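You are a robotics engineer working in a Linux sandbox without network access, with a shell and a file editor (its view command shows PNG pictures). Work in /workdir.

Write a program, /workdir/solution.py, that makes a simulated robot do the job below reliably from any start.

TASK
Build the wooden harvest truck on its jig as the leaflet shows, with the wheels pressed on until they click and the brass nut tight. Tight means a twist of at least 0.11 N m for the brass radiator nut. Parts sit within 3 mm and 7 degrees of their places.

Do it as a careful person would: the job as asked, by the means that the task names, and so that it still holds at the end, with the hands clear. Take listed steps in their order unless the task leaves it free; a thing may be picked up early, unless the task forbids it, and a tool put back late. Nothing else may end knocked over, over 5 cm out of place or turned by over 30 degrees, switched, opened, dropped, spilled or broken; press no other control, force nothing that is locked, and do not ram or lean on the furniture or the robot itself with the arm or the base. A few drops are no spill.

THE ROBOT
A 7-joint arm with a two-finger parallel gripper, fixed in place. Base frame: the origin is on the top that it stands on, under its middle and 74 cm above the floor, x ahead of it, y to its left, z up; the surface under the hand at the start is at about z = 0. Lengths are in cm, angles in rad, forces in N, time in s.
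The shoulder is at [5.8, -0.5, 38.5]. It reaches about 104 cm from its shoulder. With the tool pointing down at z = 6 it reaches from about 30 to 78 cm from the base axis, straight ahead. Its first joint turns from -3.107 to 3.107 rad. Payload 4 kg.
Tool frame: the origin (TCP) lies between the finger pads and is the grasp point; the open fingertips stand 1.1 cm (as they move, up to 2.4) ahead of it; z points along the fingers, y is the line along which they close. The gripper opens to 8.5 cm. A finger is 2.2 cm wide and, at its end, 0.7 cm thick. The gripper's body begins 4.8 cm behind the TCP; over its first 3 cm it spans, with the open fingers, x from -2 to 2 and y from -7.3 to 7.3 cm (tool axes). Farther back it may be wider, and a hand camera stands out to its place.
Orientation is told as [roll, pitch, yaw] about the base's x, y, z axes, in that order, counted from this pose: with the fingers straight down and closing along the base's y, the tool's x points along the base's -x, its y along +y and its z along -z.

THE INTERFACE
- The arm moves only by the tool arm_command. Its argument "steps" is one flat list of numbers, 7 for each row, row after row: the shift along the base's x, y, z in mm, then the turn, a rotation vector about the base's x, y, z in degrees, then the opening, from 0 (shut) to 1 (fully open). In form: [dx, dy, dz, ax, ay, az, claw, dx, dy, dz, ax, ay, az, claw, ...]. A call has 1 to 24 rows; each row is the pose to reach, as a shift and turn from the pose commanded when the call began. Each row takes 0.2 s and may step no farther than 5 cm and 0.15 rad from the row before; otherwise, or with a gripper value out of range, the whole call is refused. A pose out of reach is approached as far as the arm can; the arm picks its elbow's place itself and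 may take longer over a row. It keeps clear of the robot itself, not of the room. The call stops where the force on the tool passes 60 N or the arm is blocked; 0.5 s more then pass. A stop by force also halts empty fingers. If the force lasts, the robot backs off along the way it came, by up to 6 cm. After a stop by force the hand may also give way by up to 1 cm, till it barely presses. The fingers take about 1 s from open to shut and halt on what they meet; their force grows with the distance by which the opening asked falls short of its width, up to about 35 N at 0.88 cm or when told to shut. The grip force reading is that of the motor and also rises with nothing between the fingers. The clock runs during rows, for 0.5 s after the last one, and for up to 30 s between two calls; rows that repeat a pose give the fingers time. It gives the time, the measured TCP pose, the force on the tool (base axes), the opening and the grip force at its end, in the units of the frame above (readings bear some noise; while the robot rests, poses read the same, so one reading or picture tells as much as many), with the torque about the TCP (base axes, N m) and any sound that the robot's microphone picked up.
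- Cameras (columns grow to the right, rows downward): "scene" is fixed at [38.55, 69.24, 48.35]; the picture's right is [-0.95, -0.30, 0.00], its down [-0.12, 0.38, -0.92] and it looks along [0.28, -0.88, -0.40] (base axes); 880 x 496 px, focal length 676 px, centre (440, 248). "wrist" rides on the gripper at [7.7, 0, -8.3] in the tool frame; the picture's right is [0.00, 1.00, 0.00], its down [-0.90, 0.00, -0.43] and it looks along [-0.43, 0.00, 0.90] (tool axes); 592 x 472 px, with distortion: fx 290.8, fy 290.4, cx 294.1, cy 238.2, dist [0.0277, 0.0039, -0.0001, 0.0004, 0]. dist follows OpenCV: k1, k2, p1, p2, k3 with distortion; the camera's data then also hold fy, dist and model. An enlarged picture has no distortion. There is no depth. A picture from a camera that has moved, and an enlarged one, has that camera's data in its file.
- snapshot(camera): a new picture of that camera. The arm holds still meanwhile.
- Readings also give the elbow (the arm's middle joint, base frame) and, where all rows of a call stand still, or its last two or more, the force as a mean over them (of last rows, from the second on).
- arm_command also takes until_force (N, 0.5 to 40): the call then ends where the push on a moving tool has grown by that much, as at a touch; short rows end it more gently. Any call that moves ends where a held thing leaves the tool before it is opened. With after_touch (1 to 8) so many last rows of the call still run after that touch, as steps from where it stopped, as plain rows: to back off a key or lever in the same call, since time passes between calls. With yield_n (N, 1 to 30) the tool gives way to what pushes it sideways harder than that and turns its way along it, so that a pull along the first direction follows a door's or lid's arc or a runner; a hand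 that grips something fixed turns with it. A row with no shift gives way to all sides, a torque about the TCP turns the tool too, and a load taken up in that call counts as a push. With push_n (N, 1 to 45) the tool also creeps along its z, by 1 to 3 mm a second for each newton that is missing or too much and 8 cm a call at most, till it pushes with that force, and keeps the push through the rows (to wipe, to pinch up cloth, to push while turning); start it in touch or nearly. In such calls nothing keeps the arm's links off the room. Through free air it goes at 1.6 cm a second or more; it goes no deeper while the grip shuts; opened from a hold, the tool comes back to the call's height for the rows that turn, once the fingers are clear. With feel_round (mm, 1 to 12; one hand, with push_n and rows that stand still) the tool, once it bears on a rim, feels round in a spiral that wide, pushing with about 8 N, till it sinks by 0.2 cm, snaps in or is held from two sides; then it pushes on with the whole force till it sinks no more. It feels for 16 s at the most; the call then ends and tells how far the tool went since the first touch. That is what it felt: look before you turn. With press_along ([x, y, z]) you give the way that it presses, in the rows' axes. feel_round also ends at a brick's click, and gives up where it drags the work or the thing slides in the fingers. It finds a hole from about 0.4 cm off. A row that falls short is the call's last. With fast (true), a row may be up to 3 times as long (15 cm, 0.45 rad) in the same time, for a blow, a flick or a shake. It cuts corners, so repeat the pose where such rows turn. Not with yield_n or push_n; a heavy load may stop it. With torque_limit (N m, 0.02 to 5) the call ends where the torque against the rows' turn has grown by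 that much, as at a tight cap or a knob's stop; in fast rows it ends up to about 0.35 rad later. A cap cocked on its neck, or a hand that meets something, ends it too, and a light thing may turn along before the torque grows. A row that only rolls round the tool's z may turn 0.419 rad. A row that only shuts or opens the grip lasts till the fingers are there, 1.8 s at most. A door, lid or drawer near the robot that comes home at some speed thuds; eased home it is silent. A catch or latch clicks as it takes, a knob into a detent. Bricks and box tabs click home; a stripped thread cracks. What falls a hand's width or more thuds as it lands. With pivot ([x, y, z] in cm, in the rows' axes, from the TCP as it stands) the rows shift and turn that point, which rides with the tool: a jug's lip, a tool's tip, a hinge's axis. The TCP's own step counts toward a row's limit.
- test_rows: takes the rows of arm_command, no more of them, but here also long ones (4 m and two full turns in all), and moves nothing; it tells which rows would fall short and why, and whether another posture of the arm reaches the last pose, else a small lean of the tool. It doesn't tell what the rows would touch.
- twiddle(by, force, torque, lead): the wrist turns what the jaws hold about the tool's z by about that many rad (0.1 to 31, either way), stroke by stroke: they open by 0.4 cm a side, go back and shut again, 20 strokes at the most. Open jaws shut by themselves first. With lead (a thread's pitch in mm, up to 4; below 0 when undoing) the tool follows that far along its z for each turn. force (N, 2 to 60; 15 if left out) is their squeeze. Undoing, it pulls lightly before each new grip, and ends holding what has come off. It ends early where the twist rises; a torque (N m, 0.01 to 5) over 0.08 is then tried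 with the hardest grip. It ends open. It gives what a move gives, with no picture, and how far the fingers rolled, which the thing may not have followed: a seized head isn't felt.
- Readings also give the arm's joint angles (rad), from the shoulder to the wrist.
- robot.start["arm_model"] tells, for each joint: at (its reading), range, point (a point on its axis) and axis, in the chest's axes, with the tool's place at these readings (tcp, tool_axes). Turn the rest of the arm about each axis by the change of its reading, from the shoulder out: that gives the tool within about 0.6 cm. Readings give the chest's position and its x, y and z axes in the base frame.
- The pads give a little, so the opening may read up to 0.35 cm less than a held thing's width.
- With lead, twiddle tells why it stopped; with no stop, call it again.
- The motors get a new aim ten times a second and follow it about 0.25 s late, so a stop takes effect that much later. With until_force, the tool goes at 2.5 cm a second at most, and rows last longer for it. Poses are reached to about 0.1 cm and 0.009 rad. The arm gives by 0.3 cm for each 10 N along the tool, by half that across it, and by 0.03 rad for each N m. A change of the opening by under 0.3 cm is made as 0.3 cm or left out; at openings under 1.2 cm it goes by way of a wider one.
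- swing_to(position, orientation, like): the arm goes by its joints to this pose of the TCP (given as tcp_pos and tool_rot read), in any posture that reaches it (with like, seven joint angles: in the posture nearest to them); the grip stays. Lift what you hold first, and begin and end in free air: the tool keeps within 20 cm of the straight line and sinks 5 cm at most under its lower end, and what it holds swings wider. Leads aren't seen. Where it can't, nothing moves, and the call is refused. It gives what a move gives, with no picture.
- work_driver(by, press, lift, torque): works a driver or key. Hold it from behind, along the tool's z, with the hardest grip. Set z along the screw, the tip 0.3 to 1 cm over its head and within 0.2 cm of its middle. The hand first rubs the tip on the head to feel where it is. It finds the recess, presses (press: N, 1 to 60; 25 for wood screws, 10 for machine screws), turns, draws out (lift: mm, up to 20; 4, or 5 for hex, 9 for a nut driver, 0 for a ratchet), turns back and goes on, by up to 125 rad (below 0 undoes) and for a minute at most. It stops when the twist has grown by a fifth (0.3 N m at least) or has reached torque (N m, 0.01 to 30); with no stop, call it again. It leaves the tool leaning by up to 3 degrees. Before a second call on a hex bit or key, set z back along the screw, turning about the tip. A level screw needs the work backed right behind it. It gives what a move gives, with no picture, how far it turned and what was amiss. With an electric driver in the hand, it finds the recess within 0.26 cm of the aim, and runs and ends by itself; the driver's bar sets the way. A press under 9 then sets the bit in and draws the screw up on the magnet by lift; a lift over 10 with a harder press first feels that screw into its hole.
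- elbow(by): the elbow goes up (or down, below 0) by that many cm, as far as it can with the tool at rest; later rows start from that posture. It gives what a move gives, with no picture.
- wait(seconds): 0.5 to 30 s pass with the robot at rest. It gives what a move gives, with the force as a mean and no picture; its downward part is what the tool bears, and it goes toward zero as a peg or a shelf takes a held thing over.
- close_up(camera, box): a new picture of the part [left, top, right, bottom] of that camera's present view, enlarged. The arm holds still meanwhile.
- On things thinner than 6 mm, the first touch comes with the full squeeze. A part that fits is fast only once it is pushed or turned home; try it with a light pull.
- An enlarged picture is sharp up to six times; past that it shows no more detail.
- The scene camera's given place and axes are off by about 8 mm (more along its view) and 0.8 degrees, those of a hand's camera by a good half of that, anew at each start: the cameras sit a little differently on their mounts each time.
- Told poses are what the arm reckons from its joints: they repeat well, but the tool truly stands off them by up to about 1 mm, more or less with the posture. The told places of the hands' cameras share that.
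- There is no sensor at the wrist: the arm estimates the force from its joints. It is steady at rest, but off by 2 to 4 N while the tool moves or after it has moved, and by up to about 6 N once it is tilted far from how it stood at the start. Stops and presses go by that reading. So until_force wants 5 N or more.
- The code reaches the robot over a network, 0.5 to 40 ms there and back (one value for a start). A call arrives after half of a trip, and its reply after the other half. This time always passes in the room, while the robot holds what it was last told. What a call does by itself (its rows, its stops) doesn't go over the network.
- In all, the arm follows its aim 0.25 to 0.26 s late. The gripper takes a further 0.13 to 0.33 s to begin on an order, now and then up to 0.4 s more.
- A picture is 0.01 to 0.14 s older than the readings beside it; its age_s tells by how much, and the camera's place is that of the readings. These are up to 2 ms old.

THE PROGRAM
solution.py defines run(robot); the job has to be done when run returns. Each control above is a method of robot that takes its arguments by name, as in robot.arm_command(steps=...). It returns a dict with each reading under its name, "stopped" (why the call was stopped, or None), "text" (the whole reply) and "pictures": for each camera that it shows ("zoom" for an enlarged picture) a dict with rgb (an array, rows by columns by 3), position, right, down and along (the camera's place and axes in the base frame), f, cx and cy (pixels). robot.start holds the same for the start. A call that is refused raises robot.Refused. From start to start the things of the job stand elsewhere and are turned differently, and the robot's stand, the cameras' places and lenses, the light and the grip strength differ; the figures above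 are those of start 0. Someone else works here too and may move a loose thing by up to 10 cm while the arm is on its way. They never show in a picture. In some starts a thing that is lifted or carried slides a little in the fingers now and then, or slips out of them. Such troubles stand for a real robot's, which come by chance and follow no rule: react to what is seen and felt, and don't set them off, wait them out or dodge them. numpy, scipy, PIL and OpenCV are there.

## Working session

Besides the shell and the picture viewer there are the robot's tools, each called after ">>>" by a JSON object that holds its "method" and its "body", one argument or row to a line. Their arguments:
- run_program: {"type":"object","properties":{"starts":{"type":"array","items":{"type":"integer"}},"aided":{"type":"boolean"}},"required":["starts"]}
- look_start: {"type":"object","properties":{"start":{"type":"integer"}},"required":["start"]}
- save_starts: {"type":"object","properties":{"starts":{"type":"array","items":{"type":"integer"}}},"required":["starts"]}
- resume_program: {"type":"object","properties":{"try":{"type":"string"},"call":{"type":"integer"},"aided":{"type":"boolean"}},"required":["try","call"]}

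Start 0 reads:
time: 0.0
tcp_pos: [39.57, -25.14, 30.96]
tool_rot: [-0.002, 0.0, 0.0]
wrist_force: [0.0, 0.0, 0.0]
torque: [0.0, 0.0, 0.0]
opening: 8.51
grip_force: 0.0
joint angles: [-0.41, 0.365, 0.318, 1.752, -0.127, 1.045, -2.368]
elbow: [19.72, -6.61, 77.7]
chest position: [-0.0, 0.03, 38.49]
chest axes: [[1.0, 0.0002, 0.0], [-0.0002, 1.0, 0.0], [0.0, 0.0, 1.0]]
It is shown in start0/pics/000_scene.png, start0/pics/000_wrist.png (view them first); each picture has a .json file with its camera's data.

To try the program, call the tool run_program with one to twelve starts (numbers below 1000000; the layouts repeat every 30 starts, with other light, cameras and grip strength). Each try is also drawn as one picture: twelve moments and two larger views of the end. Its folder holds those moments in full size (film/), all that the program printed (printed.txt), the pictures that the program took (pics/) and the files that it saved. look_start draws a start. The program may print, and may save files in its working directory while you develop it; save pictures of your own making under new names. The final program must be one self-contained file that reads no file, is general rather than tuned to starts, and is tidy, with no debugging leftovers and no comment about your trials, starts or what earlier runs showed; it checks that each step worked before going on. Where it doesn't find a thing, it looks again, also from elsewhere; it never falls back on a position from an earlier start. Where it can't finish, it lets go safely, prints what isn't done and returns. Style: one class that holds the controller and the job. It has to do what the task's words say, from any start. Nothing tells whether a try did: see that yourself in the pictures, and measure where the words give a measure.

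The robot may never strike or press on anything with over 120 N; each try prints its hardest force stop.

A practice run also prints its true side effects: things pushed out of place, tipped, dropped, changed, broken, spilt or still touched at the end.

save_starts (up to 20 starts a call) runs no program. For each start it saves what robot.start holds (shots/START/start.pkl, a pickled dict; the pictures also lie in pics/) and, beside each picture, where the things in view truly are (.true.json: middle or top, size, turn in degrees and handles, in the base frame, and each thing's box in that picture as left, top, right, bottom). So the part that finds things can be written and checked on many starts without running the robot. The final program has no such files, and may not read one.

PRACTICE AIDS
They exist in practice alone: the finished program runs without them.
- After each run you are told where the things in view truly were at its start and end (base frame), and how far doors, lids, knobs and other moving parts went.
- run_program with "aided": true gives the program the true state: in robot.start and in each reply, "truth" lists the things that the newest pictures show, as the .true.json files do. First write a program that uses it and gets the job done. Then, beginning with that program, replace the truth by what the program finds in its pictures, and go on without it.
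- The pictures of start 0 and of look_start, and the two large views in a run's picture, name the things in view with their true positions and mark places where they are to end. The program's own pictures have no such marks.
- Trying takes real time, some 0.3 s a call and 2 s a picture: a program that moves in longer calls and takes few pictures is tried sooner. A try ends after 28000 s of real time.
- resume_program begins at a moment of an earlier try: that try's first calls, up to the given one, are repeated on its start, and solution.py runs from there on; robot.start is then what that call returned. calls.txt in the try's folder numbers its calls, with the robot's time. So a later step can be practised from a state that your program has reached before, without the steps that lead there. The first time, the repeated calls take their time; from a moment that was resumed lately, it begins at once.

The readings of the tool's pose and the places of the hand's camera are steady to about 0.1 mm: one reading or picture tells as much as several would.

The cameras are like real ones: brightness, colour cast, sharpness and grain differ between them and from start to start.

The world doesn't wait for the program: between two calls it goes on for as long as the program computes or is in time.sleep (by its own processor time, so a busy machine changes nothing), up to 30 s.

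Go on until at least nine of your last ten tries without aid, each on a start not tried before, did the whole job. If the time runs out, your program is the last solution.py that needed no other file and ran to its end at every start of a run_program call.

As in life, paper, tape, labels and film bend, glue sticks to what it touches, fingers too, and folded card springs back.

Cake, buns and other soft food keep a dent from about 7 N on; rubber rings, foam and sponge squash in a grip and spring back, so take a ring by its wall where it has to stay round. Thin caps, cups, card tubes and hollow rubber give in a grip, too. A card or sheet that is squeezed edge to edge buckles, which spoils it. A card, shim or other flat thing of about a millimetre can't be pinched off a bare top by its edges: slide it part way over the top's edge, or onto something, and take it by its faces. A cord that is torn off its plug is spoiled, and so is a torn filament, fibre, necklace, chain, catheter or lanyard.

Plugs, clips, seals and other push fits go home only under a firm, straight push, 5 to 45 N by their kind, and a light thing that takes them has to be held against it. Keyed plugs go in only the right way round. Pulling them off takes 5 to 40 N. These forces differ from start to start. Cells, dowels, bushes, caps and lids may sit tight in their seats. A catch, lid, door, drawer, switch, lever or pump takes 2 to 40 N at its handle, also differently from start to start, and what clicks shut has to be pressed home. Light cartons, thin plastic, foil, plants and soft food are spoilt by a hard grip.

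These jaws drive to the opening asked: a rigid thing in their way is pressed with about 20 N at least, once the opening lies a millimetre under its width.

```bash
cd /workdir; ls -laR . | head -50; cat start0/pics/*.json; nproc; free -g; python3 -V
```

```text
.:
total 16
drwxr-xr-x  4 agent agent 4096 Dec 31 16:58 .
drwxr-xr-x 22 root  root  4096 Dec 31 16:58 ..
drwxr-xr-x  2 agent agent 4096 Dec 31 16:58 pics
drwxr-xr-x  3 agent agent 4096 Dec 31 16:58 start0

./pics:
total 8
drwxr-xr-x 2 agent agent 4096 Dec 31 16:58 .
drwxr-xr-x 4 agent agent 4096 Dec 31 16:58 ..

./start0:
total 12
drwxr-xr-x 3 agent agent 4096 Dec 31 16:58 .
drwxr-xr-x 4 agent agent 4096 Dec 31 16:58 ..
drwxr-xr-x 2 agent agent 4096 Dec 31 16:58 pics

./start0/pics:
total 1124
drwxr-xr-x 2 agent agent   4096 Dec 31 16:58 .
drwxr-xr-x 3 agent agent   4096 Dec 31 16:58 ..
-rw-r--r-- 1 agent agent    195 Jan  1  1970 000_scene.json
-rw-r--r-- 1 agent agent 671161 Jan  1  1970 000_scene.png
-rw-r--r-- 1 agent agent    269 Jan  1  1970 000_wrist.json
-rw-r--r-- 1 agent agent 461838 Jan  1  1970 000_wrist.png
{"position": [38.55, 69.24, 48.35], "right": [-0.9539, -0.3003, 0.0], "down": [-0.1192, 0.3787, -0.9178], "along": [0.2756, -0.8755, -0.397], "f": 675.9, "cx": 440.0, "cy": 248.0, "age_s": 0.081}{"position": [31.98, -25.1, 39.2], "right": [0.0002, 1.0, -0.002], "down": [0.9028, 0.0007, 0.4301], "along": [0.4301, -0.0019, -0.9028], "f": 290.8, "cx": 294.1, "cy": 238.2, "fy": 290.4, "dist": [0.0277, 0.0039, -0.0001, 0.0004, 0], "model": "radial", "age_s": 0.047}2
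               total        used        free      shared  buff/cache   available
Mem:               3           0           3           0           0           3
Swap:              0           0           0
Python 3.13.15
```

View /workdir/start0/pics/000_scene.png

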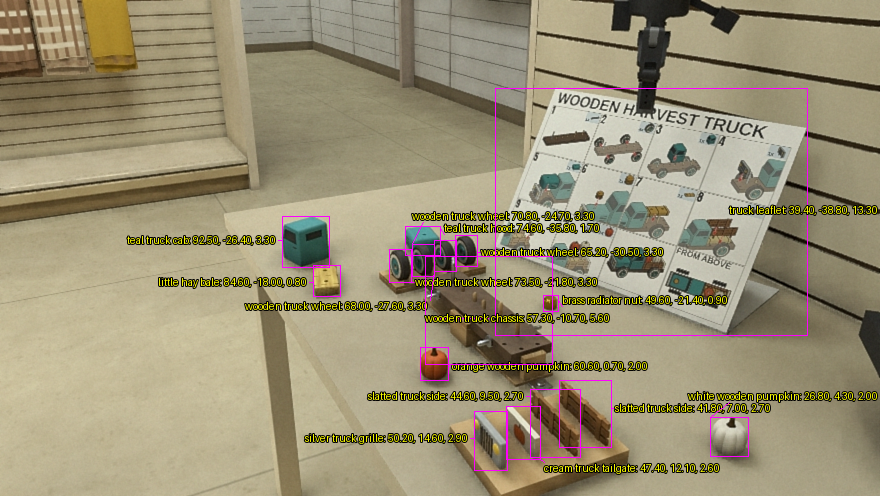

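View /workdir/start0/pics/000_wrist.png

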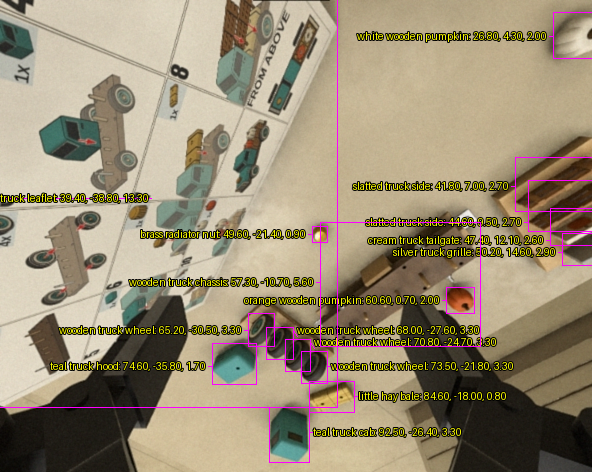

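>>> {"method": "save_starts", "body": {
  "starts": [0,1,2,3,4,5,6,7,8,9,10,11,12,13,14,15,16,17,18,19]
}}

```text
shots/0: start.pkl, pics/000_scene.true.json, pics/000_wrist.true.json
shots/1: start.pkl, pics/000_scene.true.json, pics/000_wrist.true.json
shots/2: start.pkl, pics/000_scene.true.json, pics/000_wrist.true.json
shots/3: start.pkl, pics/000_scene.true.json, pics/000_wrist.true.json
shots/4: start.pkl, pics/000_scene.true.json, pics/000_wrist.true.json
shots/5: start.pkl, pics/000_scene.true.json, pics/000_wrist.true.json
shots/6: start.pkl, pics/000_scene.true.json, pics/000_wrist.true.json
shots/7: start.pkl, pics/000_scene.true.json, pics/000_wrist.true.json
shots/8: start.pkl, pics/000_scene.true.json, pics/000_wrist.true.json
shots/9: start.pkl, pics/000_scene.true.json, pics/000_wrist.true.json
shots/10: start.pkl, pics/000_scene.true.json, pics/000_wrist.true.json
shots/11: start.pkl, pics/000_scene.true.json, pics/000_wrist.true.json
shots/12: start.pkl, pics/000_scene.true.json, pics/000_wrist.true.json
shots/13: start.pkl, pics/000_scene.true.json, pics/000_wrist.true.json
shots/14: start.pkl, pics/000_scene.true.json, pics/000_wrist.true.json
shots/15: start.pkl, pics/000_scene.true.json, pics/000_wrist.true.json
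shots/16: start.pkl, pics/000_scene.true.json, pics/000_wrist.true.json
shots/17: start.pkl, pics/000_scene.true.json, pics/000_wrist.true.json
shots/18: start.pkl, pics/000_scene.true.json, pics/000_wrist.true.json
shots/19: start.pkl, pics/000_scene.true.json, pics/000_wrist.true.json
```

```bash
cd /workdir; cat > solution.py <<'EOF'
import numpy as np
def run(robot):
    print(robot.start.keys())
    print(robot.start['text'])
    print(robot.start['arm_model'])
    print(robot.start.get('truth'))
    r=robot.close_up(camera='scene', box=[490,80,810,340])
    print(r['text'])
    for b in ([520,90,660,190],[630,100,810,210],[500,150,660,260],[600,170,780,280],[490,200,640,300],[600,230,760,335],[410,270,570,390],[440,370,640,496],[370,215,500,300],[270,205,370,305]):
        robot.close_up(camera='scene', box=b)
EOF
```

```text
(no output)
```

>>> {"method": "run_program", "body": {
  "starts": [0],
  "aided": true
}}

```text
start 0: the program ran to its end; ended at 0 s after 11 calls; force stops 0; side effects: none; picture: runs/002_start0/film.png
truly, at the start (base frame, cm): teal truck hood middle [74.6, -35.8, 1.7], turned -54.0 degrees; teal truck cab middle [92.5, -26.4, 3.3], turned 152.0 degrees; slatted truck side middle [44.6, 9.5, 2.7], turned 132.0 degrees; slatted truck side middle [41.8, 7.0, 2.7], turned 132.0 degrees; cream truck tailgate middle [47.4, 12.1, 2.6], turned -138.0 degrees; silver truck grille middle [50.2, 14.6, 2.9], turned -138.0 degrees; little hay bale middle [84.6, -18.0, 0.8], turned -61.0 degrees; orange wooden pumpkin middle [60.6, 0.7, 2.0], turned 62.0 degrees; white wooden pumpkin middle [26.8, 4.3, 2.0], turned 65.0 degrees; wooden truck wheel middle [73.5, -21.8, 3.3], turned 136.0 degrees; wooden truck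 wheel middle [70.8, -24.7, 3.3], turned 136.0 degrees; wooden truck wheel middle [68.0, -27.6, 3.3], turned 136.0 degrees; wooden truck wheel middle [65.2, -30.5, 3.3], turned 136.0 degrees; brass radiator nut middle [49.6, -21.4, 0.9], turned -34.0 degrees; truck leaflet middle [39.4, -38.8, 13.3], turned 152.0 degrees; wooden truck chassis middle [57.3, -10.7, 5.6], turned 135.0 degrees
truly, at the end (base frame, cm): teal truck hood middle [74.6, -35.8, 1.7], turned -54.0 degrees; teal truck cab middle [92.5, -26.4, 3.3], turned 152.0 degrees; slatted truck side middle [44.6, 9.5, 2.7], turned 132.0 degrees; slatted truck side middle [41.8, 7.0, 2.7], turned 132.0 degrees; cream truck tailgate middle [47.4, 12.1, 2.6], turned -138.0 degrees; silver truck grille middle [50.2, 14.6, 2.9], turned -138.0 degrees; little hay bale middle [84.6, -18.0, 0.8], turned -61.0 degrees; orange wooden pumpkin middle [60.6, 0.7, 2.0], turned 62.0 degrees; white wooden pumpkin middle [26.8, 4.3, 2.0], turned 65.0 degrees; wooden truck wheel middle [73.5, -21.8, 3.3], turned 136.0 degrees; wooden truck wheel middle [70.8, -24.7, 3.3], turned 136.0 degrees; wooden truck wheel middle [68.0, -27.6, 3.3], turned 136.0 degrees; wooden truck wheel middle [65.2, -30.5, 3.3], turned 136.0 degrees; brass radiator nut middle [49.6, -21.4, 0.9], turned -34.0 degrees; truck leaflet middle [39.4, -38.8, 13.3], turned 152.0 degrees; wooden truck chassis middle [57.3, -10.7, 5.6], turned 135.0 degrees
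9, 0.605, 0.5009], [0.6986, 0.7155, -0.001], [0.0001, 0.0013, 1.0]], 'slides': [False, False, False, False, False, False, False], 'tcp': [39.57, -25.14, -7.51], 'tool_axes': [[-1.0, 0.0007, 0.0001], [0.0007, 1.0, -0.0013], [-0.0001, -0.0013, -1.0]]}
[{'name': 'teal truck hood', 'centre': [74.6, -35.8, 1.7], 'size': [6.4, 4.8, 3.4], 'yaw': -54.0, 'tilt': 0, 'foot_top_z': [0.0, 3.4]}, {'name': 'teal truck cab', 'centre': [92.5, -26.4, 3.3], 'size': [5.6, 5.8, 6.6], 'yaw': 152.0, 'tilt': 0, 'foot_top_z': [0.0, 6.6]}, {'name': 'slatted truck side', 'centre': [44.6, 9.5, 2.7], 'size': [8.4, 0.7, 3.9], 'yaw': 132.0, 'tilt': 0, 'foot_top_z': [0.7, 4.6]}, {'name': 'slatted truck side', 'centre': [41.8, 7.0, 2.7], 'size': [8.4, 0.7, 3.9], 'yaw': 132.0, 'tilt': 0, 'foot_top_z': [0.7, 4.6]}, {'name': 'cream truck tailgate', 'centre': [47.4, 12.1, 2.6], 'size': [0.7, 5.6, 3.7], 'yaw': -138.0, 'tilt': 0, 'foot_top_z': [0.7, 4.4]}, {'name': 'silver truck grille', 'centre': [50.2, 14.6, 2.9], 'size': [0.8, 5.6, 4.3], 'yaw': -138.0, 'tilt': 0, 'foot_top_z': [0.7, 5.0]}, {'name': 'little hay bale', 'centre': [84.6, -18.0, 0.8], 'size': [8.0, 3.8, 1.6], 'yaw': -61.0, 'tilt': 0, 'foot_top_z': [0.0, 1.6]}, {'name': 'orange wooden pumpkin', 'centre': [60.6, 0.7, 2.0], 'size': [3.6, 3.6, 3.9], 'yaw': 62.0, 'tilt': 0, 'foot_top_z': [0.0, 3.9]}, {'name': 'white wooden pumpkin', 'centre': [26.8, 4.3, 2.0], 'size': [3.6, 3.6, 3.9], 'yaw': 65.0, 'tilt': 0, 'foot_top_z': [0.0, 3.9]}, {'name': 'wooden truck wheel', 'centre': [73.5, -21.8, 3.3], 'size': [5.0, 5.0, 1.6], 'yaw': 136.0, 'tilt': 90, 'foot_top_z': [0.7, 5.9]}, {'name': 'wooden truck wheel', 'centre': [70.8, -24.7, 3.3], 'size': [5.0, 5.0, 1.6], 'yaw': 136.0, 'tilt': 90, 'foot_top_z': [0.7, 5.9]}, {'name': 'wooden truck wheel', 'centre': [68.0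, -27.6, 3.3], 'size': [5.0, 5.0, 1.6], 'yaw': 136.0, 'tilt': 90, 'foot_top_z': [0.7, 5.9]}, {'name': 'wooden truck wheel', 'centre': [65.2, -30.5, 3.3], 'size': [5.0, 5.0, 1.6], 'yaw': 136.0, 'tilt': 90, 'foot_top_z': [0.7, 5.9]}, {'name': 'brass radiator nut', 'centre': [49.6, -21.4, 0.9], 'size': [2.1, 2.1, 1.7], 'yaw': -34.0, 'tilt': 0, 'foot_top_z': [0.0, 1.7]}, {'name': 'truck leaflet', 'centre': [39.4, -38.8, 13.3], 'size': [42.0, 19.3, 26.5], 'yaw': 152.0, 'tilt': 0, 'foot_top_z': [0.0, 26.5]}, {'name': 'wooden truck chassis', 'centre': [57.3, -10.7, 5.6], 'size': [23.4, 6.0, 5.6], 'yaw': 135.0, 'tilt': 0, 'foot_top_z': [2.8, 8.4]}]
1.91 times; it has an f, cx and cy of its own
```

```bash
cd /workdir; ls -R runs/002_start0; cat runs/002_start0/printed.txt | head -40; cat runs/002_start0/calls.txt; cat shots/0/pics/000_scene.true.json | head -c 1500
```

```text
runs/002_start0:
calls.txt
film
film.png
pics
printed.txt
solution.py

runs/002_start0/film:
00_0s.png
01_0s.png
02_0s.png
03_0s.png
04_0s.png
05_0s.png
06_0s.png
07_0s.png
08_0s.png
09_0s.png
10_0s.png
11_0s.png

runs/002_start0/pics:
000_scene.json
000_scene.png
000_wrist.json
000_wrist.png
001_zoom.json
001_zoom.png
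002_zoom.json
002_zoom.png
003_zoom.json
003_zoom.png
004_zoom.json
004_zoom.png
005_zoom.json
005_zoom.png
006_zoom.json
006_zoom.png
007_zoom.json
007_zoom.png
008_zoom.json
008_zoom.png
009_zoom.json
009_zoom.png
010_zoom.json
010_zoom.png
011_zoom.json
011_zoom.png
dict_keys(['stopped', 'text', 'time', 'tcp_pos', 'tool_rot', 'wrist_force', 'torque', 'opening', 'grip_force', 'joint angles', 'elbow', 'chest position', 'chest axes', 'truth', 'pictures', 'arm_model'])
time: 0.0
tcp_pos: [39.57, -25.14, 30.96]
tool_rot: [-0.002, 0.0, 0.0]
wrist_force: [0.0, 0.0, 0.0]
torque: [0.0, 0.0, 0.0]
opening: 8.51
grip_force: 0.0
joint angles: [-0.41, 0.365, 0.318, 1.752, -0.127, 1.045, -2.368]
elbow: [19.72, -6.61, 77.7]
chest position: [-0.0, 0.03, 38.49]
chest axes: [[1.0, 0.0002, 0.0], [-0.0002, 1.0, 0.0], [0.0, 0.0, 1.0]]
{'at': [-0.41103, 0.36408, 0.31782, 1.75179, -0.12776, 1.04528, -2.36894], 'range': [[-3.05433, 3.05433], [-2.19911, 2.19911], [-3.05433, 3.05433], [0.03491, 2.53073], [-3.05433, 3.05433], [-2.04204, 2.04204], [-3.05433, 3.05433]], 'point': [[6.0, 0.0, -12.83], [5.79, -0.49, 0.0], [12.4, -4.07, 19.66], [19.68, -6.58, 39.25], [32.99, -18.71, 28.74], [39.56, -25.11, 23.44], [39.57, -25.12, 6.69]], 'axis': [[0.0, 0.0, 1.0], [0.3995, 0.9167, 0.0], [-0.3264, 0.1422, -0.9345], [0.6472, 0.7542, -0.1112], [-0.6189, 0.605, 0.5009], [0.6986, 0.7155, -0.001], [0.0001, 0.0013, 1.0]], 'slides': [False, False, False, False, False, False, False], 'tcp': [39.57, -25.14, -7.51], 'tool_axes': [[-1.0, 0.0007, 0.0001], [0.0007, 1.0, -0.0013], [-0.0001, -0.0013, -1.0]]}
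[{'name': 'teal truck hood', 'centre': [74.6, -35.8, 1.7], 'size': [6.4, 4.8, 3.4], 'yaw': -54.0, 'tilt': 0, 'foot_top_z': [0.0, 3.4]}, {'name': 'teal truck cab', 'centre': [92.5, -26.4, 3.3], 'size': [5.6, 5.8, 6.6], 'yaw': 152.0, 'tilt': 0, 'foot_top_z': [0.0, 6.6]}, {'name': 'slatted truck side', 'centre': [44.6, 9.5, 2.7], 'size': [8.4, 0.7, 3.9], 'yaw': 132.0, 'tilt': 0, 'foot_top_z': [0.7, 4.6]}, {'name': 'slatted truck side', 'centre': [41.8, 7.0, 2.7], 'size': [8.4, 0.7, 3.9], 'yaw': 132.0, 'tilt': 0, 'foot_top_z': [0.7, 4.6]}, {'name': 'cream truck tailgate', 'centre': [47.4, 12.1, 2.6], 'size': [0.7, 5.6, 3.7], 'yaw': -138.0, 'tilt': 0, 'foot_top_z': [0.7, 4.4]}, {'name': 'silver truck grille', 'centre': [50.2, 14.6, 2.9], 'size': [0.8, 5.6, 4.3], 'yaw': -138.0, 'tilt': 0, 'foot_top_z': [0.7, 5.0]}, {'name': 'little hay bale', 'centre': [84.6, -18.0, 0.8], 'size': [8.0, 3.8, 1.6], 'yaw': -61.0, 'tilt': 0, 'foot_top_z': [0.0, 1.6]}, {'name': 'orange wooden pumpkin', 'centre': [60.6, 0.7, 2.0], 'size': [3.6, 3.6, 3.9], 'yaw': 62.0, 'tilt': 0, 'foot_top_z': [0.0, 3.9]}, {'name': 'white wooden pumpkin', 'centre': [26.8, 4.3, 2.0], 'size': [3.6, 3.6, 3.9], 'yaw': 65.0, 'tilt': 0, 'foot_top_z': [0.0, 3.9]}, {'name': 'wooden truck wheel', 'centre': [73.5, -21.8, 3.3], 'size': [5.0, 5.0, 1.6], 'yaw': 136.0, 'tilt': 90, 'foot_top_z': [0.7, 5.9]}, {'name': 'wooden truck wheel', 'centre': [70.8, -24.7, 3.3], 'size': [5.0, 5.0, 1.6], 'yaw': 136.0, 'tilt': 90, 'foot_top_z': [0.7, 5.9]}, {'name': 'wooden truck wheel', 'centre': [68.0, -27.6, 3.3], 'size': [5.0, 5.0, 1.6], 'yaw': 136.0, 'tilt': 90, 'foot_top_z': [0.7, 5.9]}, {'name': 'wooden truck wheel', 'centre': [65.2, -30.5, 3.3], 'size': [5.0, 5.0, 1.6], 'yaw': 136.0, 'tilt': 90, 'foot_top_z': [0.7, 5.9]}, {'name': 'brass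 radiator nut', 'centre': [49.6, -21.4, 0.9], 'size': [2.1, 2.1, 1.7], 'yaw': -34.0, 'tilt': 0, 'foot_top_z': [0.0, 1.7]}, {'name': 'truck leaflet', 'centre': [39.4, -38.8, 13.3], 'size': [42.0, 19.3, 26.5], 'yaw': 152.0, 'tilt': 0, 'foot_top_z': [0.0, 26.5]}, {'name': 'wooden truck chassis', 'centre': [57.3, -10.7, 5.6], 'size': [23.4, 6.0, 5.6], 'yaw': 135.0, 'tilt': 0, 'foot_top_z': [2.8, 8.4]}]
1.91 times; it has an f, cx and cy of its own
1 0.1 s close_up
2 0.1 s close_up
3 0.1 s close_up
4 0.2 s close_up
5 0.2 s close_up
6 0.2 s close_up
7 0.3 s close_up
8 0.3 s close_up
9 0.3 s close_up
10 0.4 s close_up
11 0.4 s close_up
{"time_s": 0.0, "things": [{"name": "teal truck hood", "centre": [74.6, -35.8, 1.7], "size": [6.4, 4.8, 3.4], "yaw": -54.0, "tilt": 0, "foot_top_z": [0.0, 3.4], "box": [405, 226, 440, 255]}, {"name": "teal truck cab", "centre": [92.5, -26.4, 3.3], "size": [5.6, 5.8, 6.6], "yaw": 152.0, "tilt": 0, "foot_top_z": [0.0, 6.6], "box": [282, 216, 329, 267]}, {"name": "slatted truck side", "centre": [44.6, 9.5, 2.7], "size": [8.4, 0.7, 3.9], "yaw": 132.0, "tilt": 0, "foot_top_z": [0.7, 4.6], "box": [530, 389, 580, 457]}, {"name": "slatted truck side", "centre": [41.8, 7.0, 2.7], "size": [8.4, 0.7, 3.9], "yaw": 132.0, "tilt": 0, "foot_top_z": [0.7, 4.6], "box": [559, 380, 611, 447]}, {"name": "cream truck tailgate", "centre": [47.4, 12.1, 2.6], "size": [0.7, 5.6, 3.7], "yaw": -138.0, "tilt": 0, "foot_top_z": [0.7, 4.4], "box": [506, 406, 540, 459]}, {"name": "silver truck grille", "centre": [50.2, 14.6, 2.9], "size": [0.8, 5.6, 4.3], "yaw": -138.0, "tilt": 0, "foot_top_z": [0.7, 5.0], "box": [474, 411, 507, 470]}, {"name": "little hay bale", "centre": [84.6, -18.0, 0.8], "size": [8.0, 3.8, 1.6], "yaw": -61.0, "tilt": 0, "foot_top_z": [0.0, 1.6], "box": [313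, 265, 340, 296]}, {"name": "orange wooden pumpkin", "centre": [60.6, 0.7, 2.0], "size": [3.6, 3.6, 3.9], "yaw": 62.0, "tilt": 0, "foot_top_z": [0.0, 3.9], "box": [420, 347, 448, 380]}, {"name": "white wooden pumpkin", "centre": [26.8, 4.3, 2.0], "size": [3.6, 3.6, 3.9], "yaw": 65.0, "tilt": 0, "foot_top_z": [0.0, 3.9], "box": [710,
```

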